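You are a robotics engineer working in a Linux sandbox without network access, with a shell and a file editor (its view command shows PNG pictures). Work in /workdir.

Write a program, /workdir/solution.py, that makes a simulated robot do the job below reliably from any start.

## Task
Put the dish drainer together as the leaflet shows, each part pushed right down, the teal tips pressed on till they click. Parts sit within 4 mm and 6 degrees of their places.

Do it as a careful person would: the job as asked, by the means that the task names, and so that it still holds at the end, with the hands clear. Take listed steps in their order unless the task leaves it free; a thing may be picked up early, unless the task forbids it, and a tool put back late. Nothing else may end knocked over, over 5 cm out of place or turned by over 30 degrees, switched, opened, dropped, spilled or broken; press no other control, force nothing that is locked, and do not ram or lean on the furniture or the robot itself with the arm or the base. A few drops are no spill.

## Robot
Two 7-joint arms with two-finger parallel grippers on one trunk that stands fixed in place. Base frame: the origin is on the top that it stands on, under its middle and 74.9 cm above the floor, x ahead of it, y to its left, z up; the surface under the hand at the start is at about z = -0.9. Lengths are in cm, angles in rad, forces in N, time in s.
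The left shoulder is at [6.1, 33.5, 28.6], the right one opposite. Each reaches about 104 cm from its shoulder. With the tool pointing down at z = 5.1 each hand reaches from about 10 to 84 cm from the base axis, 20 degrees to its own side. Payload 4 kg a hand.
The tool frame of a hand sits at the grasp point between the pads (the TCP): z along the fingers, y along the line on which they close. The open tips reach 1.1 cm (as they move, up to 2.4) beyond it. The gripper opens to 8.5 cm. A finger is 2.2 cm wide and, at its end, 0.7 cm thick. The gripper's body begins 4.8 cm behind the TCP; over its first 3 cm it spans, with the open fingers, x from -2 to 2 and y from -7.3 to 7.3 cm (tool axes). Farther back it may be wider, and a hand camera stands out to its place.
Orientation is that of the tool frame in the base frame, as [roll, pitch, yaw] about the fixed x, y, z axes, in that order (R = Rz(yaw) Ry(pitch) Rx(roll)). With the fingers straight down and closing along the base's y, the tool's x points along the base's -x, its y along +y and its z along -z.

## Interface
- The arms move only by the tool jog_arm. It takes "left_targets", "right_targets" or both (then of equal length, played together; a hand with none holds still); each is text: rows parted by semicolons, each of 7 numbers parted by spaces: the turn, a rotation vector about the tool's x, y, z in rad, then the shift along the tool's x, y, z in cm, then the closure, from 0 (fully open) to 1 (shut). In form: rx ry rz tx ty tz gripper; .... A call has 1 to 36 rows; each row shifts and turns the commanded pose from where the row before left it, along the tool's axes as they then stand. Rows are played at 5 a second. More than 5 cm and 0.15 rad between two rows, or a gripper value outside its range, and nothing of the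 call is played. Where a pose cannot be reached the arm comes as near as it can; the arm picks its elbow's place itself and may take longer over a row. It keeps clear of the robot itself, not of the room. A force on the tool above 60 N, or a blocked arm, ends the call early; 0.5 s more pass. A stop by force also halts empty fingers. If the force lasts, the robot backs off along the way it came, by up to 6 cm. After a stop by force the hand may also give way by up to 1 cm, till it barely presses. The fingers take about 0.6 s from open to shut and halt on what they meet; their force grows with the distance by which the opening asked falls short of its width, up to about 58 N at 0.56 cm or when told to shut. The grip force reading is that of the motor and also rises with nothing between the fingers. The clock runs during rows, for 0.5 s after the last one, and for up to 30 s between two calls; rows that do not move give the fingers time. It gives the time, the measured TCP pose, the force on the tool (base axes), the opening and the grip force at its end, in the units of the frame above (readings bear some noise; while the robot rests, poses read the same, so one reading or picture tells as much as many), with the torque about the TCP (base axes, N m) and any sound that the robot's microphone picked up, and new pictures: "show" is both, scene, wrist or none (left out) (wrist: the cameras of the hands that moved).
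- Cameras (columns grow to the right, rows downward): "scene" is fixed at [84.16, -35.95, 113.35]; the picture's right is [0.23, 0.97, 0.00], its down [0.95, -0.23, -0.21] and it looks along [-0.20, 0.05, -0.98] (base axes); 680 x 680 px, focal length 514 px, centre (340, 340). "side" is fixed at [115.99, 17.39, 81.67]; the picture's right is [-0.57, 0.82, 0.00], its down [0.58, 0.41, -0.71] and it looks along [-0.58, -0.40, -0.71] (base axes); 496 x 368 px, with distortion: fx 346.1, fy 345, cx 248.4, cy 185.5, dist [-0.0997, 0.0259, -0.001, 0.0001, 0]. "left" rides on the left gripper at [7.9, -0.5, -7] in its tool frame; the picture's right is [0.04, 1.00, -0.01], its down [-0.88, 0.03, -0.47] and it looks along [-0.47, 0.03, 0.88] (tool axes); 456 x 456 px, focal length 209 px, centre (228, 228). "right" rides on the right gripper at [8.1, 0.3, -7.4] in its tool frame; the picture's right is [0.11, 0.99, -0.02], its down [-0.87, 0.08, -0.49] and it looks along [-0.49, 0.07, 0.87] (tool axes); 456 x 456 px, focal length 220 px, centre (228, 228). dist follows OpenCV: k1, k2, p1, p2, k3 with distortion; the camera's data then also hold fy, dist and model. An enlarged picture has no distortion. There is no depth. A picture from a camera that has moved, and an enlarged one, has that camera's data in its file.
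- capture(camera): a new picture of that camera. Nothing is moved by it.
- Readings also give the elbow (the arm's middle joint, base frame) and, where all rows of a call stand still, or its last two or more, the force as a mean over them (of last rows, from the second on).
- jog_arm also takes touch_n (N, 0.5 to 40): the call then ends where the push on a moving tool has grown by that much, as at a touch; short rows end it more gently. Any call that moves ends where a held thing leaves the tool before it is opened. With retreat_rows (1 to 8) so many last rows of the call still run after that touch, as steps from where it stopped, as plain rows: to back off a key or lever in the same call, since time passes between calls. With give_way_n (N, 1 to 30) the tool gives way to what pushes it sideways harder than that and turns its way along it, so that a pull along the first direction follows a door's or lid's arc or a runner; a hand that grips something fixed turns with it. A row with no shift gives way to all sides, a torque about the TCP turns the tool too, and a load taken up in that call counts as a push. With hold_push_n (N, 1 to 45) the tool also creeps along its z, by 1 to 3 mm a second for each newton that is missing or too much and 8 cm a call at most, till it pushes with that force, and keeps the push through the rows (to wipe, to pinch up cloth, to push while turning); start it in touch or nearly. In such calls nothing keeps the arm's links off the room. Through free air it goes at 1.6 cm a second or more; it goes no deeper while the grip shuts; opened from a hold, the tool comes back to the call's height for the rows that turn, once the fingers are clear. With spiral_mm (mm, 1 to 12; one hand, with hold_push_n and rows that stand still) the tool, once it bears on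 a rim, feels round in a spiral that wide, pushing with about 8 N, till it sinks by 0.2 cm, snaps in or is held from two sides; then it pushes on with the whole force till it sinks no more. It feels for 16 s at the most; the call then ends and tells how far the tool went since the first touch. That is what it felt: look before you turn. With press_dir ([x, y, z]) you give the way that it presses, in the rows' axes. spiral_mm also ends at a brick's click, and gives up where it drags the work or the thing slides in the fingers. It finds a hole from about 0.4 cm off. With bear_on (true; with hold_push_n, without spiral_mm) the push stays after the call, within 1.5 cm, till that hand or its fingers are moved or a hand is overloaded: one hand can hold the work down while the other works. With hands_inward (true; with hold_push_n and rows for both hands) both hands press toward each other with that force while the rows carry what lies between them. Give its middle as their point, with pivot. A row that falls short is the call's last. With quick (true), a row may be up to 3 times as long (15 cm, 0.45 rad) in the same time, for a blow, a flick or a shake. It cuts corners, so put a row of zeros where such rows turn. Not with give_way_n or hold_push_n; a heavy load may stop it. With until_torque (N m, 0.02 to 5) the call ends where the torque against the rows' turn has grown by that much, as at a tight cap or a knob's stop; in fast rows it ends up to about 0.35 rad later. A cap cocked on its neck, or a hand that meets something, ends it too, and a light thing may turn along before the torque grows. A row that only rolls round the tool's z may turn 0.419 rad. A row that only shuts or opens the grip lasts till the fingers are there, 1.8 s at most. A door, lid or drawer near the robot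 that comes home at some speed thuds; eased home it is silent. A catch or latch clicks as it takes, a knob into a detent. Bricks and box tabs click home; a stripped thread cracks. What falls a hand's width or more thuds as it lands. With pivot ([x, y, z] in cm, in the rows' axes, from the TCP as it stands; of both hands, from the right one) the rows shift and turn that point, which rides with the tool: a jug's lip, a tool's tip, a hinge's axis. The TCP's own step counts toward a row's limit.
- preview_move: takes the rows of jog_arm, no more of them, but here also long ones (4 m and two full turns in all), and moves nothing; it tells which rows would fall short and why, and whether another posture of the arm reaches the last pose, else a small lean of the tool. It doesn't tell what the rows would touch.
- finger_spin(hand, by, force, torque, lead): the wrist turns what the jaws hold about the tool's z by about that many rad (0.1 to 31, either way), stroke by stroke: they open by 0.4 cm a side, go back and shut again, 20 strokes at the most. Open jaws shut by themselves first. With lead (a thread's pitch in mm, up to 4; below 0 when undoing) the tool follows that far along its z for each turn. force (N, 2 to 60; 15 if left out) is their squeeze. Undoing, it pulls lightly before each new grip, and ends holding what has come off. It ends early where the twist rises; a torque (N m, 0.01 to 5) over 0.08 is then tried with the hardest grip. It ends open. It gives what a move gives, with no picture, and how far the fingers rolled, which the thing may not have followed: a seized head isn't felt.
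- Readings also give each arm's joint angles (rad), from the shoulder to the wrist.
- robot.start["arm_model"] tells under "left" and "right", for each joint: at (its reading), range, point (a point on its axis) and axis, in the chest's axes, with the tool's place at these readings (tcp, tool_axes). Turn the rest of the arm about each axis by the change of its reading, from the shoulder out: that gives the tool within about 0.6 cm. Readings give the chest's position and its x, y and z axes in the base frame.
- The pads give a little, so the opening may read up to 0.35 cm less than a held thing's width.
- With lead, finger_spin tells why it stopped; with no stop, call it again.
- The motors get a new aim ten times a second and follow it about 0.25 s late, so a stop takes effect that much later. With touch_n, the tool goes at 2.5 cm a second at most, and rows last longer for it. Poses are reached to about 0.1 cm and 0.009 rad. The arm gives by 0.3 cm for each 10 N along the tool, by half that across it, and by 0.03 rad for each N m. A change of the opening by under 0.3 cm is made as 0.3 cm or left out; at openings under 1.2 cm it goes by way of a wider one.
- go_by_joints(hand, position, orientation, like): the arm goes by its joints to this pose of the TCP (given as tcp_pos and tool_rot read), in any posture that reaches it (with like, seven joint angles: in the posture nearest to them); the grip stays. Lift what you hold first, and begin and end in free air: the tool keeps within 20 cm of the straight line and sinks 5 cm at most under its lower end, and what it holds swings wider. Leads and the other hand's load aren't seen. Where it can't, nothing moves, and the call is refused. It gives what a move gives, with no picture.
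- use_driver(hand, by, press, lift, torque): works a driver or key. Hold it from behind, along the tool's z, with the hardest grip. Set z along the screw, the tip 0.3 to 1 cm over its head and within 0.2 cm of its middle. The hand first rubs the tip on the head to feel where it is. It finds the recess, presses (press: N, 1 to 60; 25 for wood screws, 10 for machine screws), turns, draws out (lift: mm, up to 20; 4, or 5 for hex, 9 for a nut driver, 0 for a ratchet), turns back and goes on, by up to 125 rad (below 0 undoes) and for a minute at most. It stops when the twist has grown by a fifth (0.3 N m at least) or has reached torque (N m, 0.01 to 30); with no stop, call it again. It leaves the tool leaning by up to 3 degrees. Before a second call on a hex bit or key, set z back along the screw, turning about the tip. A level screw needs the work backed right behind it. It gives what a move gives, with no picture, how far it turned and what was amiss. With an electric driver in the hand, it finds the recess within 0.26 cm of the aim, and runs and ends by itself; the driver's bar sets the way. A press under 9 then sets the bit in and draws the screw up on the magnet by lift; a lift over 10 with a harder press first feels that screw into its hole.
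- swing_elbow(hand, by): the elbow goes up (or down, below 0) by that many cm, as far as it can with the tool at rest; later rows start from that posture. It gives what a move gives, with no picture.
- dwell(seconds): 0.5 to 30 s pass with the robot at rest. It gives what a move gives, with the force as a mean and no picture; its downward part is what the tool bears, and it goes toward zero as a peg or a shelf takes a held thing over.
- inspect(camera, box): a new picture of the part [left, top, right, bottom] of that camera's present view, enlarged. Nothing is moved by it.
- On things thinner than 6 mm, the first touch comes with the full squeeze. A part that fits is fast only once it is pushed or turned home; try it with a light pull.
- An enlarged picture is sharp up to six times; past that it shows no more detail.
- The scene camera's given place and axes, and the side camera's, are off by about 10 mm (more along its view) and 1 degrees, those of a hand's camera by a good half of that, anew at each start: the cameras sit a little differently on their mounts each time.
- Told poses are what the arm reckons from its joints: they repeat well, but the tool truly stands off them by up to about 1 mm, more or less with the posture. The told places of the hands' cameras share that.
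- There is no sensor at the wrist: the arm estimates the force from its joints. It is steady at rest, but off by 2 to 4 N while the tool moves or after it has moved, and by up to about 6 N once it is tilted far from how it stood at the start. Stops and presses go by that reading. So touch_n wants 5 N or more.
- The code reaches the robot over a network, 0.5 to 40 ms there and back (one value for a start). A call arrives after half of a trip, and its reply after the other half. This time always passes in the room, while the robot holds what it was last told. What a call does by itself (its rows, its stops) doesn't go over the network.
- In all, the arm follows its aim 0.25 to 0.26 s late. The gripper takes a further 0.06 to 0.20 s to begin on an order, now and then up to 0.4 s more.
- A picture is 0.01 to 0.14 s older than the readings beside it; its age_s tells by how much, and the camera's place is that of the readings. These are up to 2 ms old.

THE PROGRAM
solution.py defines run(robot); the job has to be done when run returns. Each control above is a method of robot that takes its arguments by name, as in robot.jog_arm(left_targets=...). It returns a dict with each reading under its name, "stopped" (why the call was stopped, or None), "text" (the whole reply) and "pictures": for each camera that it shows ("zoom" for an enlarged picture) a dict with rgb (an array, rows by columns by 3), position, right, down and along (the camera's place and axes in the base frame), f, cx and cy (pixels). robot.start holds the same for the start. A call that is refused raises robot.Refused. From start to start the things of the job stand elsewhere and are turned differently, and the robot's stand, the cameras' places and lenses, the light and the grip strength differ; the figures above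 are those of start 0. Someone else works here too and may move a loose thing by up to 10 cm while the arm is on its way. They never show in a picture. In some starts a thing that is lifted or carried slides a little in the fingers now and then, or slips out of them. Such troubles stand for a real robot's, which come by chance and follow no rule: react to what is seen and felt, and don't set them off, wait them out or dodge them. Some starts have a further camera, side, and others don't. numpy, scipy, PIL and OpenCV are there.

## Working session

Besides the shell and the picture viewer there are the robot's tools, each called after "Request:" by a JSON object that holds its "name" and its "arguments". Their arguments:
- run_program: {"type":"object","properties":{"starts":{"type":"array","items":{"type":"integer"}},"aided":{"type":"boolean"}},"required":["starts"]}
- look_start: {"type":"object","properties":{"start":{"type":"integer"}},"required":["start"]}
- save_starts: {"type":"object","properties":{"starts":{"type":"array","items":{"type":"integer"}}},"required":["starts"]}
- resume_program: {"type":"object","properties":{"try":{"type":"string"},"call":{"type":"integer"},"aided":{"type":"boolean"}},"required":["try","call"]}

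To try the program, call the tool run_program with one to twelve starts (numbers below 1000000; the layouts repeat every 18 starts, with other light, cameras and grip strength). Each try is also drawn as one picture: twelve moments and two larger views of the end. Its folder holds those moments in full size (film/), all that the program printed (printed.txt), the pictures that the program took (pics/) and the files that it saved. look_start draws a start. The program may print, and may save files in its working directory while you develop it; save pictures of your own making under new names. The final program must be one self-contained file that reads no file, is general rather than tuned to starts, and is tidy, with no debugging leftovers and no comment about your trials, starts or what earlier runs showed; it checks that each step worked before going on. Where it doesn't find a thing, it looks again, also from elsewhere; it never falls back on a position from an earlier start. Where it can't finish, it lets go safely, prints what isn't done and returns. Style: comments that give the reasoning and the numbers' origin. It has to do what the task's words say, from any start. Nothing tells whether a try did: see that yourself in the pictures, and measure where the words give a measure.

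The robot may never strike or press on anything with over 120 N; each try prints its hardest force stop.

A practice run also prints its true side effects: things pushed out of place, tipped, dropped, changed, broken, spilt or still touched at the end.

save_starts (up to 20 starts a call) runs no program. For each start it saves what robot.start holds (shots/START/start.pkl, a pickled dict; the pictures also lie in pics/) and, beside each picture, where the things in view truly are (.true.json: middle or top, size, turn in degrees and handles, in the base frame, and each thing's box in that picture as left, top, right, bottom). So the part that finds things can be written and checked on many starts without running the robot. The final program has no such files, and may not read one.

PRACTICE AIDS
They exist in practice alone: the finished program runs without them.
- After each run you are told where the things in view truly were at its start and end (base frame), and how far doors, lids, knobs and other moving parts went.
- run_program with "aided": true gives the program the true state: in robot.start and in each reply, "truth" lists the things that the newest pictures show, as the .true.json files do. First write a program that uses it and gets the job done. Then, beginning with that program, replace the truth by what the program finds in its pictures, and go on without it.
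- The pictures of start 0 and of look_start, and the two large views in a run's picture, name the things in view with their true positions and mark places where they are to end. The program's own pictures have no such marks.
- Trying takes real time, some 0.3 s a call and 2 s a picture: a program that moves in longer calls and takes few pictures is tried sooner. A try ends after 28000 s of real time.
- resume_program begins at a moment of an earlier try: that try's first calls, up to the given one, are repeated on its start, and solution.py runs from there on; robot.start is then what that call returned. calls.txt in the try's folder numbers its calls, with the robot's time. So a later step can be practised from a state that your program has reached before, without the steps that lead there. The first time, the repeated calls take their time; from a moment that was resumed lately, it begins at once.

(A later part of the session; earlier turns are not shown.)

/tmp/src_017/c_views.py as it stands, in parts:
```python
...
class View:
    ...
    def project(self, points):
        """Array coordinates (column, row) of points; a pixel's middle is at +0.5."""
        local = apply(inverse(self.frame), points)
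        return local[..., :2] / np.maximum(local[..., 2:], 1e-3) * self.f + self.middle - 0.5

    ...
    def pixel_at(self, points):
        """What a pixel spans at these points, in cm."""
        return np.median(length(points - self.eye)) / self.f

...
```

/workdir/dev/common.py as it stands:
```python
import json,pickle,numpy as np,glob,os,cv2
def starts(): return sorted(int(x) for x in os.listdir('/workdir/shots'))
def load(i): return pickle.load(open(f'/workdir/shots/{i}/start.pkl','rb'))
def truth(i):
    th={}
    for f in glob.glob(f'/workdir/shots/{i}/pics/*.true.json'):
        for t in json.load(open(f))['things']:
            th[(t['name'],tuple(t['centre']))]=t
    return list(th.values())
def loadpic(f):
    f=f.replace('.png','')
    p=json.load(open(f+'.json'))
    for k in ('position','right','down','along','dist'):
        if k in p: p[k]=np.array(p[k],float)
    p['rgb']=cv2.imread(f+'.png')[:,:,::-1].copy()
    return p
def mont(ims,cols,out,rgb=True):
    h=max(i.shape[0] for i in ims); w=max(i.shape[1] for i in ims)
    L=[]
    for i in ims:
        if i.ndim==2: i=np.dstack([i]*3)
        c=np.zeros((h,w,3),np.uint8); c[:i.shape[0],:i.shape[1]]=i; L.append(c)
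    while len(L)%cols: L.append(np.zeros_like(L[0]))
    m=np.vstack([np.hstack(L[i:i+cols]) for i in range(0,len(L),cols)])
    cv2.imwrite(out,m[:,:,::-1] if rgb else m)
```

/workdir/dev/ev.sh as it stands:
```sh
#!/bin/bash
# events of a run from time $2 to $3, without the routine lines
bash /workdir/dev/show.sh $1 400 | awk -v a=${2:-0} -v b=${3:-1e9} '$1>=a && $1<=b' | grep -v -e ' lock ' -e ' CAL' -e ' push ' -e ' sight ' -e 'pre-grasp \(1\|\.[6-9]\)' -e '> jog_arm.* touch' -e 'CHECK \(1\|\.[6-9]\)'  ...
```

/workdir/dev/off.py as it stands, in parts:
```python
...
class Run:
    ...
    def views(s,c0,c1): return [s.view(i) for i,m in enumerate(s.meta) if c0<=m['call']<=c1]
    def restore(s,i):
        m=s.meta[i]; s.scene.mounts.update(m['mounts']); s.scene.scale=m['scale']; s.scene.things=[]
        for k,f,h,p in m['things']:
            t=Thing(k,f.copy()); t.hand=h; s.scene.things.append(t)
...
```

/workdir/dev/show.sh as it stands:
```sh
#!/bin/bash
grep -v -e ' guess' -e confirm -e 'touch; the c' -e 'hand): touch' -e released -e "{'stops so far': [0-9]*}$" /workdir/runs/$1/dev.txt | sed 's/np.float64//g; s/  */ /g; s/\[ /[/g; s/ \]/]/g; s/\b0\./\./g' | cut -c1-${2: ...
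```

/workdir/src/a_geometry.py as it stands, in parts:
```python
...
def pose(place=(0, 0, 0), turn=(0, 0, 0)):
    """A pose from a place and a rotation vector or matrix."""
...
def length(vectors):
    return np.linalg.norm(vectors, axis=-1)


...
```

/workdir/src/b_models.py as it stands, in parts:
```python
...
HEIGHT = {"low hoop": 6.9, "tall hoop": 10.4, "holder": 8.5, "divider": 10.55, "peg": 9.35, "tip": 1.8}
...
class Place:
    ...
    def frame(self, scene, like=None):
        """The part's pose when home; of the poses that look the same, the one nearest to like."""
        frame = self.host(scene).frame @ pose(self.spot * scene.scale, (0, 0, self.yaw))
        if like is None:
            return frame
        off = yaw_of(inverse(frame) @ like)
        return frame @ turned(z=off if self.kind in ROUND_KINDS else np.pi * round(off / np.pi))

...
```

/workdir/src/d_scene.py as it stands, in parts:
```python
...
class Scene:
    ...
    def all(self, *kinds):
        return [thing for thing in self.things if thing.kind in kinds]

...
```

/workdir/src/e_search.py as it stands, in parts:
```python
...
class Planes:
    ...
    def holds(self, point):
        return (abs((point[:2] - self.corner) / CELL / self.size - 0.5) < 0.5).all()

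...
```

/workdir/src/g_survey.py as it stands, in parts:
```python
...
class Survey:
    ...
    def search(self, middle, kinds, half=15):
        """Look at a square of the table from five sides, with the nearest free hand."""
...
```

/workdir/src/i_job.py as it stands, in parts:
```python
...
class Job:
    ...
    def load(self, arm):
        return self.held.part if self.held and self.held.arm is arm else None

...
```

```bash
cd /workdir && grep -A60 '=== PLAN 13' runs/023_start46/dev.txt | sed -E 's/ +/ /g' | grep -v '> jog_arm.* touch' | cut -c1-210 | head -40; cat dev/see2.py dev/crop.py
```

```text
 754.5 #603 === PLAN 13 tip left cost 0.3 at [55.898 26.072 0.114] lean 0.00 0.00 open 3.4 [0. 0. 1.842]
 768.2 #606 lookout 1 [ 46.701 -27.227 32. ]
 774.0 #609 pre-grasp 1.0 86 [ 0.012 -0.042 -0. ] [ 0. -0. -0.]
 779.2 #613 pre-grasp 0.99 92 [-0.007 -0.013 0. ] [-0. -0. -0.]
 783.6 #616 gripped 1.76 of 1.76 [-1.6, 2.7, -1.9] [-0. 0.049 -0.104]
 789.9 #623 sight 2 1.76 peg 0.97/154 base 0.84/610 tip 1.00/36 [-0.01 0. 0.08] [ 0.001 -0.001 0. ]
 792.3 #626 sight 2 1.76 peg 0.98/153 base 0.84/540 tip 1.00/34 [ 0.02 -0.05 -0.05] [0.002 0.001 0. ]
 797.8 #629 touch 0.66 [ 0.111 -0.105 0.657] [-0.6, -1.3, -1.0]
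 799.3 #630 push 12 [-0.019 0.055 0.607] [-1.1, -0.5, 11.5] 1.76
 805.6 #639 CHECK 0.98 0 [-0.039 -0.022 0.485] tilt 0.020 tip base [49.283 -2.86 -0.417]
 805.6 #639 === TAMP 13 tip right
 816.9 #642 lookout 1 [51.32 18.758 32. ]
 823.8 #648 CHECK 0.98 0 [-0.06 -0.02 0.564] tilt 0.020 tip base [49.226 -2.948 -0.384]
 829.6 #651 touch 0.51 [0.134 0.025 0.524] [-0.8, -0.1, -0.5]
 831.1 #652 push 12 [ 0.014 -0.045 0.454] [-0.8, 0.0, 12.0] 0.0
 832.6 #653 push 20 [ 0.014 -0.115 0.384] [-0.1, 0.1, 20.6] 0.0
 834.1 #654 push 26 [-0.026 -0.085 0.244] [-0.9, -0.1, 25.6] 0.0
 835.6 #655 push 31 [-0.016 -0.045 0.224] [-1.1, -0.1, 31.3] 0.0
 837.2 #656 push 37 [-0.066 -0.115 0.214] [-0.6, -0.8, 37.0] 0.0
 838.7 #657 push 44 [-0.046 -0.085 0.194] [-1.9, -0.5, 43.8] 0.0
 842.6 #664 CHECK 1.00 0 [ 0.181 -0.015 0.299] tilt 0.273 tip base [49.202 -2.915 -0.436]
 842.6 #664 TROUBLE the tip does not stand in its place
 865.2 #690 SEARCH [55.836, -9.855] 287 20
 865.2 #690 missing {}
 865.2 #690 === PLAN 13 tip right cost 2.0 at [55.834 -9.852 10.189] lean 0.12 0.15 open 3.4 [0. 0. 2.342]
 874.0 #691 lookout 1 [51.279 18.73 32. ]
 880.9 #694 pre-grasp 1.0 55 [-0.021 -0.031 0.001] [-0. -0. 0.003]
 884.1 #697 pre-grasp 1.0 53 [0.007 0.011 0.001] [-0. -0.001 0.003]
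 888.5 #700 gripped 1.76 of 1.76 [-2.9, 1.1, 0.3] [-0.007 0.007 0.003]
 894.5 #707 sight 2 1.76 peg 0.40/124 base 0.73/467 tip 0.86/36 [-0.01 -0.02 0.01] [-0. 0.018 0. ]
 894.5 #707 TROUBLE the peg is not seen where it was
 917.4 #734 SEARCH [55.802, -9.982] 313 20
 917.4 #734 missing {}
 928.1 #736 lookout 1 [43.908 17.875 32. ]
 936.8 #742 sight 2 1.76 peg 0.24/195 base 0.69/418 tip 0.79/33 [-0.09 0.06 0.12] [-0.005 0.001 -0. ]
 945.6 #745 SPOT right [ 38. -40.941 -0.385] 0.34
 952.9 #748 set down 7.896543272185545
 958.2 #753 TROUBLE the peg is not seen where it was
 973.1 #778 SEARCH [37.866, -40.862] 338 20
 973.1 #778 missing {}
import sys; sys.path.insert(0,'/workdir/dev')
from off import *
r=Run(sys.argv[1]); ims=[]
for c in sys.argv[2:]:
  for v in r.views(int(c),int(c)):
    r.restore(v.n); ims.append(overlay(r.scene,v,None,1.2))
mont(ims,min(4,len(ims)),'/tmp/m.png')
# crops round a point in the views of a search: RUN first_view n x y z [half]  (groups parted by /)
from off import *
ims=[]
for grp in ' '.join(sys.argv[1:]).split('/'):
    a=grp.split(); r=Run(a[0]); i,n=int(a[1]),int(a[2]); p=np.array(a[3:6],float); h=float(a[6]) if len(a)>6 else 3; r.restore(i); row=[]; seen=set()
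    for k in range(i,i+n):
        v=r.view(k); q=v.project(p[None])
        if v.holds(q,8)[0] and v.station not in seen:
            seen.add(v.station); s=110/(h/v.pixel_at(p[None])); M=np.array([[s,0,110-s*q[0,0]],[0,s,110-s*q[0,1]]],float)
            row.append(cv2.warpAffine(np.clip(v.rgb*1.2,0,255).astype(np.uint8),M,(220,220),flags=cv2.INTER_CUBIC))
    ims+=(row+[np.zeros((220,220,3),np.uint8)]*5)[:5]
mont(ims,5,'/tmp/m.png')
```

```bash
cd /workdir/dev && cat off.py && cat > crop2.py <<'EOF'
# crops round a point in the views of calls: RUN c0 c1 x y z [half]  (groups parted by /)
from off import *
ims=[]
for grp in ' '.join(sys.argv[1:]).split('/'):
    a=grp.split(); r=Run(a[0]); p=np.array(a[3:6],float); h=float(a[6]) if len(a)>6 else 3; seen=set()
    for v in r.views(int(a[1]),int(a[2])):
        r.restore(v.n); q=v.project(p[None])
        if v.holds(q,8)[0] and v.station not in seen:
            seen.add(v.station); s=110/(h/v.pixel_at(p[None])); M=np.array([[s,0,110-s*q[0,0]],[0,s,110-s*q[0,1]]],float)
            ims.append(cv2.warpAffine(np.clip(255*(v.rgb/255)**0.7,0,255).astype(np.uint8),M,(220,220),flags=cv2.INTER_CUBIC))
mont(ims,min(len(ims),6),'/tmp/m.png')
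EOF
python3 crop2.py 023_start40 582 583 69.7 -15 11 2 / 023_start40 598 626 69.7 -15 11 2 / 023_start46 647 648 55.8 -9.8 11 2 / 023_start46 663 690 55.8 -9.8 11 2
```

```text
from common import *
import time,sys
for _f in sorted(glob.glob('/workdir/src/[a-z]_*.py')): exec(compile(open(_f).read(),_f,'exec'))
np.set_printoptions(precision=3,suppress=True,linewidth=200,legacy='1.25')
def D(*a): print(*a)
NAMES={'drainer base':'base','tall black hoop':'tall hoop','low teal hoop':'low hoop','cutlery holder':'holder','black peg':'peg','teal tip':'tip','black divider':'divider'}
def true_things(T):
    return [Thing(NAMES[t['name']],pose(t['centre'][:2]+[t['foot_top_z'][0]],(0,0,np.radians(t['yaw']+90*('hoop' in t['name']))))) for t in T if t['name'] in NAMES]
class Run:
    def __init__(s,d):
        s.d=d=glob.glob('/workdir/runs/'+d)[0]; s.meta,s.calls=pickle.load(open(d+'/log.pkl','rb'))
        s.files=sorted(glob.glob(d+'/pics/*_zoom.png'),key=lambda f:int(os.path.basename(f).split('_')[0])); s.start=int(d.split('start')[1].split('_')[0])
        s.scene=Scene()
        L=[i for i in starts() if i%18==s.start%18][0]; s.T=sorted(truth(L),key=lambda t:t['name']!='drainer base')
    def view(s,i):
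        m=s.meta[i]; v=View(loadpic(s.files[i]),m['camera'],s.scene.mounts,m['tools'],Shape(**m['robot'])); v.station=m['station']; v.n=i; return v
    def views(s,c0,c1): return [s.view(i) for i,m in enumerate(s.meta) if c0<=m['call']<=c1]
    def restore(s,i):
        m=s.meta[i]; s.scene.mounts.update(m['mounts']); s.scene.scale=m['scale']; s.scene.things=[]
        for k,f,h,p in m['things']:
            t=Thing(k,f.copy()); t.hand=h; s.scene.things.append(t)
def overlay(sc,v,things=None,gain=1.):
    im=np.clip(v.rgb*gain,0,255).astype(np.uint8)
    for t in sc.things if things is None else things:
        e=sc.edges(t,v)
        if len(e):
            o,c=e.measure(.15)
            for p,oo,cc in zip(v.project(e.place),o,c): cv2.circle(im,(int(p[0]*16),int(p[1]*16)),10,(0,255,0) if cc>.4 and abs(oo)<max(.06,.8*v.pixel_at(e.place)) else (255,0,0),-1,cv2.LINE_AA,4)
    cv2.putText(im,f'{v.n} {v.camera}',(3,14),0,.5,(255,255,0),1)
    return cv2.resize(im,(456,456*im.shape[0]//im.shape[1]),interpolation=cv2.INTER_AREA)
```

View /tmp/m.png

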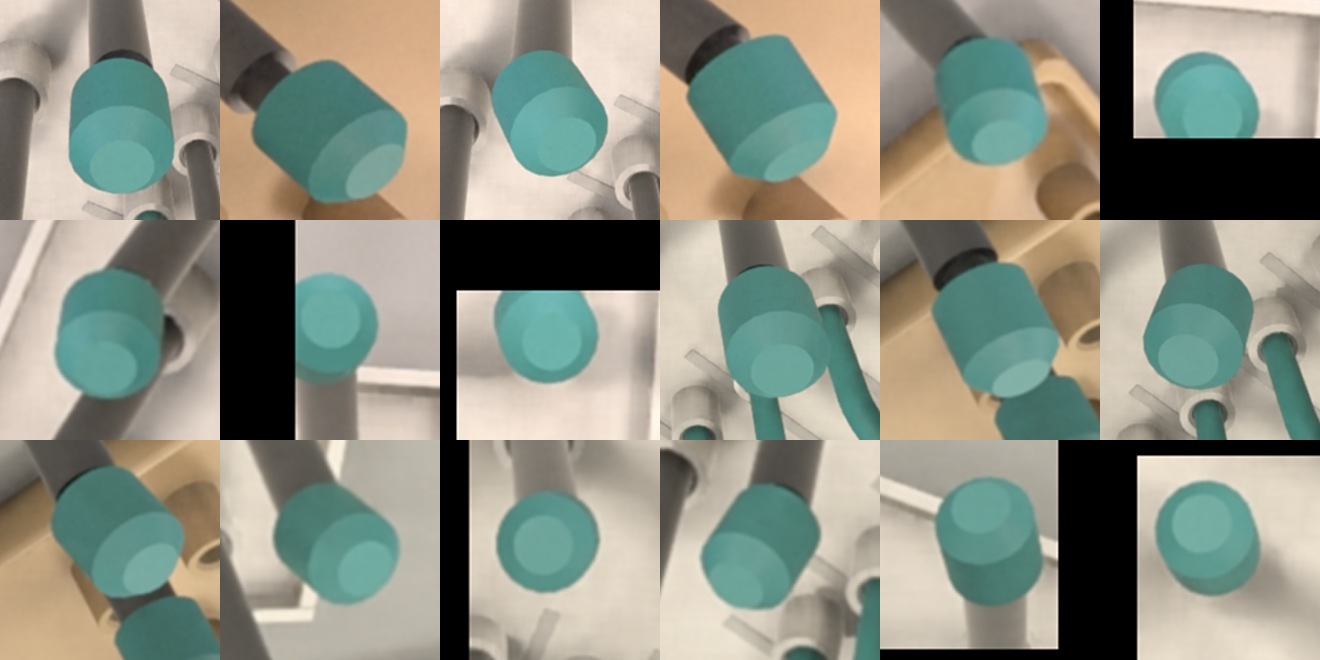

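```bash
cd /workdir && cat > dev/tips.py <<'EOF'
# one line for each tip: heights (0.1 mm) at touch and pushes; <height offset tilt> as seen
import sys,glob,re,math
for d in sorted(sum((glob.glob('/workdir/runs/'+a) for a in sys.argv[1:]),[])):
    out={};cur=None
    for l in open(d+'/dev.txt'):
        w=l.split()
        if '=== PLAN' in l or '=== TAMP' in l:
            cur=None; nchk=0
            if w[5]=='tip':
                m=re.search(r'lean \S+ (\S+)',l); cur=out.setdefault(w[4],[]); cur.append('| '+('T' if 'TAMP' in l else '')+w[6][0]+(m[1][1:] if m else '')); pushed=0
        elif cur is not None:
            m=re.search(r' (push (\d+)|touch \S+) \[([^\]]*)\]',l)
            if m:
                v=[float(x) for x in m[3].split()]; pushed=1
                cur.append(('%s:'%m[2] if m[2] else '')+'%d'%round(v[2]*100))
            if "'snap'" in l or 'click' in l: cur.append('*')
            m=re.search(r'CHECK (\S+) \d+ \[([^\]]*)\] tilt (\S+) tip',l)
            if m and pushed:
                v=[float(x) for x in m[2].split()]; pushed=0
                cur.append('<%d %d %d%s>'%(v[2]*100,math.hypot(*v[:2])*100,float(m[3])*100,' C'+m[1] if float(m[1])<.85 else ''))
    for k,c in out.items(): print(d.split('start')[1],k,' '.join(c).replace('* ','*'))
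EOF
python3 dev/tips.py '023*' '020*' '021*' | cut -c1-200; python3 dev/tips.py '018*' | cut -c1-170
```

```text
35 12 | r.31 71 12:64 <79 11 5> | Tr 89 12:81 20:77 26:48 26:47 31:39 *37:-4 <-14 3 0>
35 13 | l.16 | l.16 78 12:77 <78 2 3> | Tr 75 12:61 20:48 26:37 *31:-9 <-8 6 0>
35 14 | l.00 74 12:67 <81 7 3> | Tr 71 12:63 20:45 26:33 *31:-9 <-8 6 0>
35 15 | l.00 76 12:77 <81 7 3> | Tl 73 12:62 20:55 26:39 31:32 *37:-12 <-12 3 0>
19 12 | r.16 72 12:66 <76 12 6> | Tr 78 12:72 20:46 20:46 26:36 *31:-8 <-10 3 3>
19 13 | l.16 70 12:63 <83 25 4> | Tr 75 12:54 20:34 26:27 *31:-13 <-7 10 0>
19 14 | l.00 75 12:65 <80 1 3> | Tr 64 12:49 20:36 26:26 *31:-17 <-8 3 1>
19 15 | l.00 51 12:49 <38 6 1> | Tr 42 12:34 *20:-10 <-9 4 2>
36 12 | r.16 | r.16 71 12:67 <61 1 2> | Tr 65 12:60 20:46 26:18 *26:-1 <-13 3 2>
36 13 | r.47 63 12:59 <58 2 2> | Tr 62 12:59 20:51 26:17 *26:-2 <-5 1 3>
36 14 | r.16 62 12:62 <55 1 2> | Tr 65 12:61 20:51 26:20 *26:-3 <-5 4 1>
37 12 | r.16 60 12:46 <28 3 3> | Tr 39 12:33 *20:-1 <-11 3 3>
37 13 | l.16 57 12:50 <47 17 3> | Tr 39 12:24 *20:-11 <-6 9 1>
37 14 | l.00 51 12:50 <32 2 2> | Tr 36 12:33 *20:-9 <-13 9 1>
37 15 | l.00 46 12:42 <32 2 1> | Tr 33 12:28 *20:-13 <-8 1 1>
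38 12 | l.00 66 12:60 <50 2 1> | Tr 60 12:56 20:44 *26:2 <-14 2 1>
38 13 | l.00 58 12:52 <38 2 0> | Tr 46 12:47 20:34 *26:-10 <-11 1 0>
38 14 | l.00 69 12:55 <47 3 2> | Tl 47 12:41 *20:-3 <-2 5 2>
38 15 | l.31 *8 <-1 2 1>
40 12 | r.16 73 12:73 <85 15 2> | Tr 65 12:54 20:36 26:27 31:26 37:25 44:22 <39 21 26> | r.03 84 12:66 <78 9 10> | Tr 76 12:66 20:47 *26:-2 <-10 5 1>
40 13 | r.31 | l.31 72 12:70 <87 12 3> | Tr 63 12:53 20:39 26:26 *31:-14 <-9 4 1>
40 14 | l.16 80 12:61 <74 7 7> | Tr 79 12:61 20:45 26:36 *31:-5 <-9 7 0>
41 12 | l.00 70 12:61 <54 1 0> | Tr 59 12:55 20:43 26:10 *26:-2 <-10 1 3>
41 13 | l.00 75 12:73 <63 0 1> | Tr 57 12:55 20:41 26:9 *26:-9 <-8 3 3>
41 14 | l.00 71 12:59 <52 1 0> | Tr 49 12:45 20:31 26:21 *31:-17 <-15 12 1>
41 15 | l.00 60 12:60 <51 3 1> | Tl 56 12:51 20:40 *26:-13 <-11 3 0>
42 12 | l.00 44 12:33 <82 16 10> | Tr 43 12:32 20:27 26:18 31:-280 <20 19 4 C0.29> | l.01 67 12:60 <14 27 2 C0.18> | l.03 70 12:59 <82 13 10> | Tr 68 12:58 20:39 26:24 *31:-14 <-16 5 3>
42 13 | l.00 68 12:54 <83 5 4> | Tr 51 12:38 20:24 *26:-16 <-16 3 0>
42 14 | r.26 | r.94 74 12:64 <69 19 6> | Tr 65 12:51 20:28 26:19 *31:-22 <-14 3 0>
45 12 | l.00 68 12:58 <82 14 3> | Tr 78 12:73 20:40 20:38 *26:-3 <-18 1 2>
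45 13 | l.00 78 12:54 <40 2 1> | Tr 50 12:44 *20:-8 <-11 1 0>
45 14 | l.00 78 12:66 <77 5 3> | Tl 67 12:53 20:34 *26:-11 <-12 2 0>
45 15 | l.00 54 12:50 <43 3 0> | Tl 46 12:40 *20:-10 <-12 0 0>
46 12 | l.16 70 12:68 <58 11 1> | Tr 57 12:53 20:45 26:31 31:6 *37:-13 <-13 8 0>
46 13 | l.00 66 12:61 <48 4 2> | Tr 52 12:45 20:38 26:24 31:22 37:21 44:19 <29 18 27> | r.15 | r.13 -7 12:-13 <102 38 27 C0.17> | l.02 | l.01 | l.04 | l.02
19 12 | r.16 76 12:62 20:28 20:-5 20:-24 <28 9 0 C0.56> | Tr 60 12:55 20:50 26:49 31:48 37:47 44:46 <39 10 1 C0.58> | r.01 71 12:60 20:39 26:-8 26:-15 *31:-90 <10 4 8>
19 13 | l.16 76 12:62 20:56 26:34 31:-159 <26 18 1 C0.62> | Tr | l.14 -215 12:-307 <10 27 2 C0.21> | l.16 48 12:47 *20:-1 <-1 3 1>
19 14 | r.63 | r.16 | r.94 70 12:60 20:50 26:6 26:-4 31:-142 <44 1 5> | Tr 42 12:39 20:33 26:23 *31:-21 <-12 2 0>
20 12 | l.00 *1 <-8 2 1>
20 13 | l.00 42 12:37 *20:-1 <-7 5 0>
20 14 | l.00 47 12:42 *20:-1 <-8 5 0>
20 15 | l.31 42 12:38 *20:4 <-3 1 2>
21 12 | l.31 49 12:48 *20:-1 <-7 3 1>
21 13 | l.16 | l.16 65 12:45 20:25 *26:-58 <-9 4 0>
21 14 | l.00 77 12:60 20:47 26:-50 <31 4 1> | Tl 35 12:31 20:28 *26:-17 <-9 2 0>
21 15 | l.00 66 12:62 20:45 26:-44 <30 2 1> | Tl 33 12:30 20:26 *26:-15 <-11 1 0>
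22 12 | r.16 44 12:34 *20:-8 <-7 7 0>
22 13 | r.31 *14 <4 4 1>
22 14 | l.16 47 12:42 *20:-1 <-10 3 0>
22 15 | l.00 44 12:23 *20:3 <-7 11 0>
23 12 | l.00 72 12:69 20:57 26:41 31:34 <27 4 0> | Tr 40 12:38 20:37 26:32 31:29 *37:-10 <-14 1 1>
23 13 | l.00 | l.00 76 12:72 20:56 26:44 31:36 <28 3 0> | Tr 37 12:32 20:31 26:29 31:29 *37:-12 <-5 9 0>
23 14 | l.00 79 12:65 20:59 26:47 31:42 <29 1 0> | Tr 35 12:33 20:32 26:30 31:26 *37:-17 <-13 9 0>
23 15 | l.00 74 12:64 20:49 26:42 31:34 <25 2 1> | Tl 36 12:34 20:30 26:30 *31:-14 <-11 1 0>
25 12 | r.00 76 12:70 20:52 26:40 *31:-1 <-4 17 2>
25 13 | r.00 80 12:66 20:44 26:37 *31:0 <-10 4 1>
25 14 | l.00 | l.02 67 12:53 *20:13 <-6 3 0>
25 15 | l.00 78 12:49 12:48 20:36 *26:0 <-7 14 0>
27 12 | l.00 *5 <-11 5 1>
27 13 | l.00 *10 <-6 3 1>
27 14 | l.00 *-10 <-12 3 0>
27 15 | l.00 *6 <-8 8 1>
28 12 | l.16 53 12:53 *20:0 <-5 17 1>
28 13 | l.00 48 12:44 *20:-2 <-9 6 0>
28 14 | l.00 | l.00 | l.00 156 12:157 20:155 26:151 31:150 | l.32 *2 <1 15 2>
28 15 | r.16 | r.79 | r.63 | r.00 | r.63 | r.63 | r.63 | r.00 | r.63 | l.63 | l.00 | l.63
33 12 | r.00 74 12:66 20:44 26:12 26:-16 26:-48 <32 2 0> | Tr 51 12:49 20:47 26:41 *31:2 <-10 2 1>
33 13 | l.00 63 12:61 20:47 26:12 *26:-36 <-7 3 1>
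33 14 | l.00 66 12:62 20:46 26:13 26:7 31:-22 <32 20 4> | Tr 39 12:35 20:32 *26:-10 <-9 3 0>
33 15 | l.00 57 12:55 20:48 *26:-8 <-9 8 0>
35 12 | r.31 72 12:63 20:37 20:14 26:-84 <78 16 1 C0.30> | l.32 | l.32 73 12:72 20:51 26:3 26:2 *31:-109 <-2 8 5>
35 13 | l.16 79 12:80 20:48 20:30 26:-6 26:-10 31:-58 <39 21 5 C0.68> | Tr | l.15 -94 12:-104 20:-110 26:-392 <11 1 5 C0.18> | r.45 | r.00 | r.96 82 12:79 20:29 20:14 26:
```

```bash
cd /workdir/dev && python3 - <<'EOF' 2>&1 | cut -c1-200
from off import *
for run,calls,xy in (('023_start40',(578,583,602,630),(69.7,-15)),('023_start46',(639,648,667,694),(55.8,-9.8)),('023_start42',(568,577,590),(33.7,-5.8))):
    r=Run(run)
    for c in calls:
        i=min(i for i,m in enumerate(r.meta) if m['call']>=c); r.restore(i)
        print(run,c,[(t.kind,(t.frame@pose((0,0,HEIGHT[t.kind]*r.scene.scale)))[:3,3].round(2).tolist(),t.frame[:2,2].round(3).tolist()) for t in r.scene.all('peg','tip') if length(t.frame[:2,3]-xy)<3.5])
    c0=calls[1]
    for k in range(c0,c0+11):
        n,a,rep,_=r.calls[k]
        if n=='jog_arm': print('   ',k+1,{x:y for x,y in a.items() if x in('touch_n','hold_push_n')},rep['right_tcp_pos'],rep['right_tool_rot'],rep['right_force'])
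EOF
```

```text
023_start40 578 [('peg', [69.51, -15.03, 10.6], [-0.012, 0.019]), ('tip', [69.5, -15.01, 12.33], [-0.012, 0.019])]
023_start40 583 [('peg', [69.38, -15.06, 10.64], [-0.027, -0.004]), ('tip', [69.35, -15.06, 12.48], [-0.027, -0.004])]
023_start40 602 [('peg', [69.79, -14.84, 10.66], [0.025, 0.015]), ('tip', [69.41, -15.07, 12.02], [-0.22, -0.134])]
023_start40 630 [('peg', [69.85, -14.8, 10.62], [0.025, 0.015]), ('tip', [69.5, -15.06, 12.01], [-0.212, -0.145])]
    584 {} [69.31, -15.02, 15.53] [-3.124, -0.019, -0.876] [1.1, 0.8, 0.6]
    585 {'touch_n': 9.0} [69.32, -15.02, 14.78] [-3.124, -0.019, -0.876] [1.2, 1.9, 2.2]
    586 {'touch_n': 9.0} [69.37, -15.01, 14.7] [-3.117, -0.023, -0.877] [1.2, 0.8, 2.9]
    587 {'hold_push_n': 12} [69.17, -15.15, 14.59] [-3.126, -0.016, -0.873] [1.5, 0.6, 11.3]
    588 {'hold_push_n': 20} [69.14, -15.15, 14.41] [-3.129, -0.02, -0.874] [-0.1, 1.2, 18.9]
    589 {'hold_push_n': 26} [69.18, -15.13, 14.32] [-3.122, -0.023, -0.874] [0.1, 1.5, 25.1]
    590 {'hold_push_n': 31} [69.22, -15.12, 14.31] [-3.121, -0.019, -0.875] [1.1, 1.1, 30.8]
    591 {'hold_push_n': 37} [69.22, -15.09, 14.3] [-3.124, -0.021, -0.869] [0.0, 1.2, 35.9]
    592 {'hold_push_n': 44} [69.22, -15.08, 14.27] [-3.121, -0.019, -0.873] [2.5, 1.8, 43.8]
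    593 {'hold_push_n': 1} [69.26, -15.07, 14.37] [-3.119, -0.018, -0.874] [0.5, 0.4, 4.2]
    594 {} [69.17, -15.09, 17.83] [-3.121, -0.016, -0.873] [1.5, 3.1, -2.8]
023_start46 639 [('peg', [55.97, -9.78, 10.67], [-0.014, -0.013]), ('tip', [55.96, -9.8, 12.28], [-0.014, -0.013])]
023_start46 648 [('peg', [55.78, -9.81, 10.76], [-0.007, 0.001]), ('tip', [55.77, -9.81, 12.23], [-0.007, 0.001])]
023_start46 667 [('peg', [55.89, -9.81, 10.74], [0.005, -0.001]), ('tip', [56.15, -9.47, 11.99], [0.171, 0.208])]
023_start46 694 [('peg', [55.87, -9.78, 10.73], [0.005, -0.001]), ('tip', [56.19, -9.49, 11.98], [0.189, 0.192])]
    649 {} [55.9, -9.81, 15.45] [3.14, -0.005, -0.81] [-2.6, 1.1, 0.4]
    650 {'touch_n': 9.0} [55.96, -9.73, 14.64] [-3.14, -0.005, -0.81] [-1.6, 2.0, 0.2]
    651 {'touch_n': 9.0} [55.99, -9.76, 14.65] [3.141, -0.01, -0.81] [-0.8, -0.1, -0.5]
    652 {'hold_push_n': 12} [55.87, -9.83, 14.58] [3.14, -0.003, -0.81] [-0.8, 0.0, 12.0]
    653 {'hold_push_n': 20} [55.87, -9.9, 14.51] [3.135, -0.002, -0.812] [-0.1, 0.1, 20.6]
    654 {'hold_push_n': 26} [55.83, -9.87, 14.37] [3.133, -0.007, -0.812] [-0.9, -0.1, 25.6]
    655 {'hold_push_n': 31} [55.84, -9.83, 14.35] [3.133, -0.005, -0.812] [-1.1, -0.1, 31.3]
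    656 {'hold_push_n': 37} [55.79, -9.9, 14.34] [3.127, -0.002, -0.811] [-0.6, -0.8, 37.0]
    657 {'hold_push_n': 44} [55.81, -9.87, 14.32] [3.133, -0.003, -0.812] [-1.9, -0.5, 43.8]
    658 {'hold_push_n': 1} [55.92, -9.84, 14.46] [3.135, -0.005, -0.813] [-1.7, 0.4, 3.5]
    659 {} [55.86, -9.83, 17.88] [3.135, -0.005, -0.813] [-0.9, 1.2, -0.7]
023_start42 568 [('peg', [35.06, -3.28, 10.15], [-0.001, -0.008]), ('tip', [35.06, -3.29, 11.46], [-0.001, -0.008])]
023_start42 577 [('peg', [35.08, -3.2, 10.28], [0.003, -0.001]), ('tip', [35.08, -3.2, 12.02], [0.003, -0.001])]
023_start42 590 [('peg', [35.08, -3.11, 10.27], [0.004, 0.013]), ('tip', [35.3, -3.04, 11.97], [0.096, 0.049])]
    578 {} [35.01, -3.05, 15.15] [3.127, -0.009, -0.939] [1.6, 0.7, 1.6]
    579 {'touch_n': 9.0} [35.09, -2.9, 14.28] [3.133, -0.01, -0.939] [1.4, 0.7, 4.7]
    580 {'touch_n': 9.0} [35.13, -2.93, 14.06] [3.135, -0.01, -0.939] [2.0, 1.1, 4.2]
    581 {'touch_n': 9.0} [35.18, -2.86, 14.03] [3.14, -0.01, -0.937] [2.6, 0.6, 4.5]
    582 {'hold_push_n': 12} [35.11, -3.0, 13.92] [3.13, -0.012, -0.937] [3.4, 1.7, 12.6]
    583 {'hold_push_n': 20} [35.05, -3.0, 13.87] [3.133, -0.012, -0.935] [3.9, 2.8, 18.6]
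    584 {'hold_push_n': 26} [35.18, -2.87, 13.78] [3.135, -0.009, -0.935] [5.6, 4.3, 24.5]
    585 {'hold_push_n': 31} [34.59, -3.57, 10.8] [3.105, -0.01, -0.936] [0.2, 0.1, 0.8]
    586 {'hold_push_n': 1} [35.04, -3.01, 10.83] [3.128, -0.009, -0.935] [1.4, -1.2, 1.0]
    587 {} [35.06, -3.09, 17.74] [3.129, -0.009, -0.936] [1.7, -0.1, 1.0]
    588 {} [35.06, -3.09, 17.72] [3.129, -0.009, -0.936] [1.5, -0.1, 1.1]
```

```bash
cd /workdir/dev && cat > tips2.py <<'EOF'
# tool height (0.1 mm over the first touch's home) and fz for every call of a gripped tip press, till the fingers open
from off import *
import re
for d in sorted(sum((glob.glob('/workdir/runs/'+a) for a in sys.argv[1:]),[])):
    calls=pickle.load(open(d+'/log.pkl','rb'))[1]; on=None
    for l in open(d+'/dev.txt'):
        w=l.split()
        if '=== PLAN' in l or '=== TAMP' in l: on=(w[4],w[6],'T' if 'TAMP' in l else 'G') if w[5]=='tip' else None
        m=re.search(r'#(\d+) +touch \S+ \[([^\]]*)\]',l)
        if on and m and on[2] in os.environ.get('K','G'):
            c=int(m[1])-1; s=on[1]; z0=calls[c][2][s+'_tcp_pos'][2]-float(m[2].split()[2]); k=c
            while 'touch_n' in calls[k-1][1]: k-=1
            out=[]
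            for n,a,r,_ in calls[k-1:c+14]:
                if n!='jog_arm' or (out and r[s+'_tcp_pos'][2]-z0>2): break
                out.append('%s%d/%.0f'%('t' if 'touch_n' in a else '%d:'%a['hold_push_n'] if 'hold_push_n' in a else '',(r[s+'_tcp_pos'][2]-z0)*100,r[s+'_force'][2])+'*'*bool(r.get('heard')))
            print(d.split('start')[1],on[0],on[2],' '.join(out))
EOF
python3 tips2.py '023_start4[0256]' 023_start36 '018_start35' '018_start23'| cut -c1-170
```

```text
23 12 G 153/0 t72/-1 t71/1 12:68/12 20:56/19 26:40/26 31:33/31 1:36/3 35/1
23 13 G 152/-1 t76/1 t75/1 12:71/12 20:55/19 26:43/25 31:35/31 1:37/2 38/-0
23 14 G 151/-0 t81/0 t78/-1 12:64/12 20:58/20 26:46/26 31:41/31 1:42/1 52/2
23 15 G 146/1 t73/2 t73/3 12:63/11 20:48/19 26:41/26 31:33/32 1:52/2 50/2
35 12 G 163/2 t74/3 t72/3 12:63/11 20:37/19 20:14/18 26:-83/19 1:-79/1 -69/3*
35 12 G 145/1 t74/6 t72/7 12:71/11 20:50/18 26:2/24 26:1/26 31:-109/21* 1:-101/-1 -100/4
35 13 G 153/2 t82/4 t78/6 12:79/11 20:47/17 20:29/19 26:-6/24 26:-10/26 31:-58/29 1:-57/-1 -57/3
35 13 G 140/1 t-81/5* t-93/11 12:-104/11 20:-109/19 26:-392/7 1:-380/3 -376/3 -24/4
35 13 G 160/2 t86/3 t82/4 12:79/12 20:29/17 20:14/19 26:-72/22 1:-50/0 -49/0* 194/0
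36 12 G 153/0 t71/-0 t70/2 12:66/12 1:67/1 73/-0
36 13 G 159/0 t64/0 t62/0 12:58/13 1:61/1 60/1
36 14 G 155/1 t78/2 t62/-1 t62/-1 12:62/11 1:63/0 62/-0
40 12 G 152/0 t79/0 t72/2 12:72/12 1:74/2 68/2
40 12 G 151/2 t83/2 t83/2 12:65/10 1:73/2 63/0
40 13 G 158/0 t76/0 t72/3 12:70/11 1:72/3 70/1
40 14 G 141/-2 t76/1 t79/3 12:60/11 1:67/2 60/-0
42 12 G 145/-1 t42/1 t43/2 12:33/11 1:40/1 38/-0
42 12 G 143/0 t69/3 t66/1 12:59/12 1:69/2 61/0
42 12 G 141/1 t75/3 t69/3 12:58/11 1:68/2 59/-1
42 13 G 153/0 t76/1 t68/2 12:54/14 1:71/2 61/-1
42 14 G 152/1 t78/5 t74/6 12:63/12 1:85/2 84/2
45 12 G 150/0 t73/3 t67/2 12:58/11 1:65/1 58/-1
45 13 G 149/0 t79/0 t77/-0 12:53/11 1:56/0 55/-1
45 14 G 153/0 t82/1 t77/2 12:65/12 1:80/1 76/-1
45 15 G 151/0 t66/-0 t54/1 12:50/11 1:53/0 51/-1
46 12 G 156/1 t78/-0 t69/2 12:67/11 1:66/2 75/-1
46 13 G 159/0 t66/0 t65/-1 12:60/12 1:62/1 43/-3
46 13 G 156/0 t-3/-2 t-7/0 12:-13/12 1:-13/2 -19/-1
```

```bash
cd /workdir; W=170 bash dev/ev.sh 023_start39 500 700 | head -24; echo; grep -n 'PLAN 15' runs/023_start36/dev.txt | head -2 | cut -c1-100
```

```text
 514.2 #403 gripped 1.15 of 1.15 [1.5, -.1, 1.7] [-.09 .02 .08]
 530.7 #416 touch .05 [.06 -.09 .05] [.9, .7, 2.3]
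 540.6 #427 === PLAN 9 peg left cost .4 at [50.2 27.9 .32] lean .16 .16 open 2.8 [. . 1.15]
 553.6 #436 gripped 1.15 of 1.15 [.9, .0, 1.7] [.00 -.04 -.05]
 569.6 #449 touch .03 [.08 -.05 .03] [.2, -.7, 2.2]
 580.7 #461 === PLAN 10 peg left cost .1 at [54.6 27.3 .32] lean .00 .00 open 2.8 [. . 1.15]
 592.8 #470 gripped 1.12 of 1.15 [1.3, -.4, 1.7] [.00 .02 -.01]
 608.4 #483 touch .07 [.08 -.02 .07] [1.9, -.1, .7]
 617.9 #494 TROUBLE no peg was found that can be taken
 638.4 #520 SEARCH [56.8, .93] 232 20
 638.4 #520 TROUBLE no peg was found that can be taken
 658.6 #545 SEARCH [56.8, 1.02] 252 20
 658.6 #545 TROUBLE no peg was found that can be taken
 679.1 #570 SEARCH [56.8, 1.03] 272 20
 679.1 #570 TROUBLE no peg was found that can be taken
 699.5 #595 SEARCH [56.8, 1.03] 292 20
 699.5 #595 TROUBLE no peg was found that can be taken
```

```bash
cd /workdir && W=170 bash dev/ev.sh 023_start36 400 1400 | grep -v -e TAMP -e lookout -e touch -e gripped -e swung | head -44
```

```text
 404.0 #249 SEARCH [40.0, -3.91] 170 20
 443.4 #274 SEARCH [27.0, -26.4] 190 20
 471.5 #299 SEARCH [40.0, -48.9] 210 20
 471.5 #299 === PLAN 0 low hoop right cost .0 at [50.5 -66.2 -.31] lean .00 .00 open 2.4 [. . .74]
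 529.2 #333 === PLAN 1 low hoop right cost 1.0 at [44.1 -56.4 -.32] lean .16 .16 open 2.4 [. . .74]
 568.7 #366 === PLAN 2 low hoop right cost 1.7 at [55.7 -52.0 -.32] lean .16 .16 open 2.4 [. . 1.44]
 573.5 #369 TROUBLE a tall hoop near the low hoop has been moved
 593.7 #395 SEARCH [55.7, -52.0] 257 20
 593.7 #395 gone? tall hoop .4 1021 [57.9 -58.4 -.31]
 593.7 #395 === PLAN 2 low hoop right cost 2.1 at [55.7 -52.1 -.31] lean .15 .15 open 1.8 [. . 1.44]
 643.6 #429 === PLAN 3 tall hoop right cost .1 at [46.3 -51.5 -.32] lean .00 .00 open 2.4 [. . .74]
 680.4 #462 === PLAN 4 tall hoop right cost .1 at [56.1 -59.5 -.27] lean .00 .00 open 2.4 [. . .74]
 716.6 #495 === PLAN 5 tall hoop right cost .1 at [43.4 -63.5 -.31] lean .00 .00 open 2.4 [. . .74]
 753.8 #527 === PLAN 6 holder left cost .3 at [62.6 7.93 -.35] lean .00 .00 open 7.4 [. . .45]
 791.1 #550 SLID ((.83), 331) 132.0 136.4
 809.6 #564 === PLAN 7 divider right cost 4.8 at [73.3 8.44 -.30] lean .79 .78 open 2.0 [. . 1.93]
 830.2 #569 pre-grasp .38 106 [-.03 .03 .00] [-. .00 .00]
 830.2 #569 TROUBLE the divider is no longer where it was
 855.8 #595 SEARCH [73.5, 8.41] 341 20
 855.8 #595 === PLAN 7 divider right cost 4.4 at [73.4 8.43 -.30] lean .79 .78 open 2.0 [. . 1.03]
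 880.0 #603 pre-grasp .56 108 [.11 .00 -.00] [-.00 -.01 -.00]
 929.2 #643 === PLAN 8 peg right cost .0 at [54.8 -4.45 -.31] lean .00 .00 open 2.8 [. . 1.15]
 974.8 #679 === PLAN 9 peg right cost .1 at [62.6 -1.75 -.32] lean .00 .00 open 2.8 [. . 1.15]
1014.2 #714 === PLAN 10 peg right cost .4 at [67.5 -1.94 -.32] lean .16 .16 open 2.8 [. . 1.15]
1051.7 #747 === PLAN 11 peg right cost .7 at [72.2 -4.62 -.43] lean .15 .16 open 2.8 [. . 1.15]
1090.0 #782 === PLAN 12 tip right cost 1.0 at [71.2 -.87 -.36] lean .16 .16 open 3.4 [. . 2.14]
1108.1 #792 TROUBLE the hand met something on its way down to the tip
1135.1 #821 SEARCH [71.2, -.87] 428 20
1135.1 #821 === PLAN 12 tip right cost 1.1 at [71.7 -.84 -.35] lean .16 .16 open 3.4 [. . 2.14]
1202.6 #867 > jog_arm {'hold_push_n': 26, 'press_dir': [-.00, -.00, .99]} {'heard': 'snap'}
1206.5 #874 === PLAN 13 tip right cost 3.9 at [63.4 2.86 -.35] lean .47 .47 open 3.4 [. . 2.34]
1263.7 #919 > jog_arm {'hold_push_n': 26, 'press_dir': [.01, -.01, .99]} {'heard': 'snap'}
1267.6 #926 === PLAN 14 tip right cost 2.1 at [67.1 1.74 -.35] lean .16 .16 open 3.4 [. . 2.14]
1323.7 #971 > jog_arm {'hold_push_n': 26, 'press_dir': [.00, -.02, .99]} {'heard': 'snap'}
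1327.6 #978 RELAY 0
1338.6 #981 SPOT left [36.9 15.5 -.91] .09
1338.6 #981 RELAY 1
1358.3 #985 SPOT right [24.9 -66.4 -.91] .04
1358.3 #985 REMOVAL tip
1358.3 #985 TROUBLE no tip was found that can be taken
1394.6 #1011 SEARCH [56.0, 3.59] 512 20
1394.6 #1011 RELAY 0
```

```bash
cd /workdir && grep -e confirm -e FOUND -e SEARCH -e 'gone' runs/023_start39/dev.txt | head -24 | sed -E 's/ +/ /g; s/ up .*//' | cut -c1-100; echo; awk '$1<480' runs/023_start36/dev.txt | grep -e confirm -e FOUND -e SEARCH -e 'gone' | sed -E 's/ +/ /g; s/ up .*//' | cut -c1-100 | head -40
```

```text
 107.4 #71 confirm hoop tray 0.65 593 [ 68.081 -25.765 -0.157]
 107.4 #71 confirm peg tray 0.53 454 [57.581 35.757 -0.158]
 126.0 #96 SEARCH [57.581, 35.757] 50 20
 126.0 #96 confirm holder 0.85 1726 [53.585 39.676 0.304]
 126.0 #96 confirm divider 0.84 381 [63.051 42.305 0.321]
 126.0 #96 confirm peg 0.86 352 [50.27 27.941 0.326]
 126.0 #96 confirm peg 0.9 407 [59.883 31.186 0.322]
 126.0 #96 confirm peg 0.95 346 [54.644 27.356 0.324]
 126.0 #96 confirm tip 0.82 207 [54.719 33.091 0.319]
 126.0 #96 confirm tip 0.82 212 [51.265 30.647 0.321]
 126.0 #96 confirm tip 0.85 241 [62.518 33.869 0.316]
 126.0 #96 confirm tip 0.95 279 [59.723 35.007 0.31 ]
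 126.0 #96 FOUND peg 0.95 346 [54.644 27.356 0.324]
 162.3 #122 SEARCH [68.081, -25.765] 70 20
 162.3 #122 confirm tall hoop 0.96 897 [ 73.816 -27.613 0.322]
 162.3 #122 confirm tall hoop 0.96 914 [ 59.652 -21.666 0.319]
 162.3 #122 confirm tall hoop 0.93 998 [ 65.41 -32.175 0.314]
 162.3 #122 confirm low hoop 0.9 690 [ 68.29 -19.852 0.318]
 162.3 #122 confirm low hoop 0.95 620 [ 64.04 -25.876 0.314]
 162.3 #122 confirm low hoop 0.98 607 [ 71.648 -23.997 0.323]
 638.4 #520 SEARCH [56.801, 0.934] 232 20
 658.6 #545 SEARCH [56.82, 1.026] 252 20
 679.1 #570 SEARCH [56.809, 1.031] 272 20
 699.5 #595 SEARCH [56.81, 1.032] 292 20

 106.2 #70 confirm hoop tray 0.49 553 [65.337 3.571 -0.796]
 127.6 #95 SEARCH [65.337, 3.571] 50 20
 176.8 #121 SEARCH [53.047, -26.435] 70 20
 176.8 #121 confirm peg tray 0.35 1125 [ 49.641 -57.966 -0.777]
 223.5 #146 SEARCH [61.715, -7.613] 90 20
 223.5 #146 confirm holder 0.96 1574 [62.664 7.951 -0.331]
 223.5 #146 confirm peg 0.89 372 [67.645 -1.911 -0.318]
 223.5 #146 confirm peg 0.9 324 [62.725 -1.736 -0.318]
 223.5 #146 confirm peg 0.83 368 [54.811 -4.471 -0.317]
 223.5 #146 confirm tip 0.91 251 [55.734 3.45 -0.329]
 223.5 #146 confirm tip 0.93 193 [63.07 2.768 -0.326]
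 223.5 #146 confirm tip 0.95 240 [71.348 -0.861 -0.33 ]
 223.5 #146 confirm tip 1.0 199 [66.785 1.681 -0.326]
 223.5 #146 confirm peg 0.88 372 [72.355 -4.573 -0.449]
 274.6 #172 SEARCH [73.574, 8.479] 110 20
 274.6 #172 confirm divider 0.73 689 [73.394 8.426 -0.313]
 321.0 #197 SEARCH [65.345, 3.604] 130 20
 375.3 #224 SEARCH [79.047, -26.435] 150 20
 404.0 #249 SEARCH [40.047, -3.918] 170 20
 443.4 #274 SEARCH [27.047, -26.435] 190 20
 471.5 #299 SEARCH [40.047, -48.952] 210 20
 471.5 #299 confirm tall hoop 0.93 1117 [ 46.371 -51.597 -0.32 ]
 471.5 #299 confirm tall hoop 0.91 935 [ 43.5 -63.485 -0.317]
 471.5 #299 confirm tall hoop 0.77 420 [ 57.956 -58.446 -0.316]
 471.5 #299 confirm low hoop 0.84 676 [ 44.136 -56.494 -0.324]
 471.5 #299 confirm low hoop 0.98 555 [ 55.799 -52.097 -0.325]
 471.5 #299 confirm low hoop 0.99 418 [ 50.589 -66.271 -0.319]
```

```bash
cd /workdir && W=170 bash dev/ev.sh 023_start43 440 2300 | grep -v -e TAMP -e lookout -e touch -e swung | awk '/PLAN 7/{p=1} p' | head -44
```

```text
 455.8 #358 === PLAN 7 divider left cost .3 at [64.7 10.3 -.09] lean .01 .00 open 2.0 [. . 1.03]
 470.3 #368 gripped .35 of .38 [1.5, -2.9, 3.1] [.09 .00 -.05]
 476.3 #371 > jog_arm {} stopped in row 14 (left hand): the held thing left the tool; the commanded pose is now the {}
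 476.3 #371 TROUBLE the left arm stopped in row 14 (left hand): the held thing left the tool; the commanded pose is now the measured one
 476.3 #371 DROPPED at [39.5 -8.45 21.9]
 498.0 #397 SEARCH [39.5, -8.34] 183 20
 542.3 #422 SEARCH [40.4, -18.2] 203 20
 591.7 #448 SEARCH [57.0, 6.76] 223 20
 641.1 #474 SEARCH [65.5, -8.34] 243 20
 679.5 #500 SEARCH [26.5, 14.1] 263 20
 719.2 #526 SEARCH [22.0, -8.34] 283 20
 762.8 #551 SEARCH [31.3, -14.0] 303 20
 807.3 #576 SEARCH [26.5, -30.8] 323 20
 850.7 #601 SEARCH [52.5, -30.8] 343 20
 886.8 #626 SEARCH [46.9, -54.8] 363 20
 919.2 #651 SEARCH [56.9, -50.4] 383 20
 919.2 #651 FOUND divider .65 575 [30.3 -18.8 1.45] up [.99 .09 -.02]
 919.2 #651 RELAY 0
 938.5 #653 SPOT right [26. -62.1 -.61] .05
 938.5 #653 RELAY 1
 945.5 #656 SPOT left [42. 27.8 -.61] .12
 945.5 #656 REMOVAL divider
 945.5 #656 === PLAN 7 divider right cost 8.0 at [30.3 -18.8 1.45] lean .10 .10 open 1.4 [-1.1 . 2.43]
 966.5 #666 gripped .0 of .38 [.4, -2.5, -1.1] [-.00 .01 .27]
 969.0 #668 TROUBLE the fingers missed the divider
 985.0 #695 SEARCH [31.3, -14.0] 407 20
 985.0 #695 gone? divider .23 366 [30.5 -18.8 1.45]
1028.6 #720 SEARCH [40.3, -18.1] 427 20
1077.7 #746 SEARCH [56.9, 6.87] 447 20
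1123.0 #772 SEARCH [57.3, -14.0] 467 20
1170.4 #798 SEARCH [44.3, 8.51] 487 20
1214.6 #823 SEARCH [22.0, 8.51] 507 20
1259.8 #850 SEARCH [22.0, -14.0] 527 20
1306.5 #875 SEARCH [22.0, -36.5] 547 20
1343.3 #900 SEARCH [44.3, -36.5] 567 20
1384.8 #925 SEARCH [46.8, -54.8] 587 20
1384.8 #925 FOUND divider .51 710 [30.3 -19.8 -.09] up [. -.02 1.]
1384.8 #925 === PLAN 7 divider right cost .2 at [30.3 -19.8 -.09] lean .02 .00 open 2.0 [. . 1.03]
1420.1 #935 gripped .0 of .38 [-.2, -1.3, -1.3] [-.04 .00 -.08]
1422.7 #937 TROUBLE the fingers missed the divider
1442.5 #964 SEARCH [30.2, -19.8] 609 20
1442.5 #964 gone? divider .17 539 [30.3 -19.8 -.09]
1486.3 #989 SEARCH [40.4, -18.1] 629 20
1536.9 #1015 SEARCH [57.0, 6.81] 649 20
```

```bash
cd /workdir/dev && python3 crop.py 023_start43 183 20 39.4 -8.4 11 9 / 023_start43 203 20 39.4 -8.4 11 9 / 023_start43 303 20 30.3 -17 2 8; awk '$1>490 && $1<545' ../runs/023_start43/dev.txt | sed -E 's/ +/ /g' | cut -c1-140 | head -14
```

```text
 498.0 #397 SEARCH [39.594, -8.348] 183 20
 498.0 #397 guesses divider [0.8 0.8 0.8 0.8 0.66 0.65 0.64 0.64 0.63 0.63]
 498.0 #397 fallen divider 0.46 528 [ 25.478 -17.693 3.447] up [-0.835 -0.519 -0.183] overlap 0.00 gap 1.60
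 498.0 #397 fallen divider 0.46 511 [ 25.477 -17.693 3.369] up [-0.836 -0.506 -0.213] overlap 0.00 gap 1.44
 498.0 #397 fallen divider 0.41 472 [ 25.387 -18.449 3.617] up [ 0.882 -0.471 -0.015] overlap 0.00 gap 2.10
 498.0 #397 fallen divider 0.33 461 [ 25.878 -17.352 3.009] up [-0.74 -0.377 -0.557] overlap 0.00 gap -0.08
 498.0 #397 fallen divider 0.16 474 [40.54 -8.304 6.271] up [ 0.38 -0.436 0.815] overlap 0.09 gap 0.64
 498.0 #397 fallen divider 0.16 475 [41.05 -8.244 6.63 ] up [0.266 0.135 0.955] overlap 0.00 gap 0.57
 498.0 #397 fallen divider 0.1 400 [ 31.422 -16.023 0.924] up [ 0. -1. 0.] overlap 0.20 gap -0.00
 498.0 #397 fallen divider 0.13 494 [39.346 -6.752 7.728] up [ 0.232 0.058 -0.971] overlap 0.06 gap 1.90
 498.0 #397 fallen divider 0.13 519 [40.526 -7.508 6.605] up [ 0.361 -0.051 -0.931] overlap 0.00 gap 0.83
 498.0 #397 fallen divider 0.13 675 [38.337 -5.671 9.396] up [-0.966 0.199 0.164] overlap 0.03 gap 5.64
 542.3 #422 SEARCH [40.45, -18.202] 203 20
 542.3 #422 guesses divider [0.78 0.78 0.77 0.77 0.65 0.63 0.62 0.61 0.61 0.61]
```

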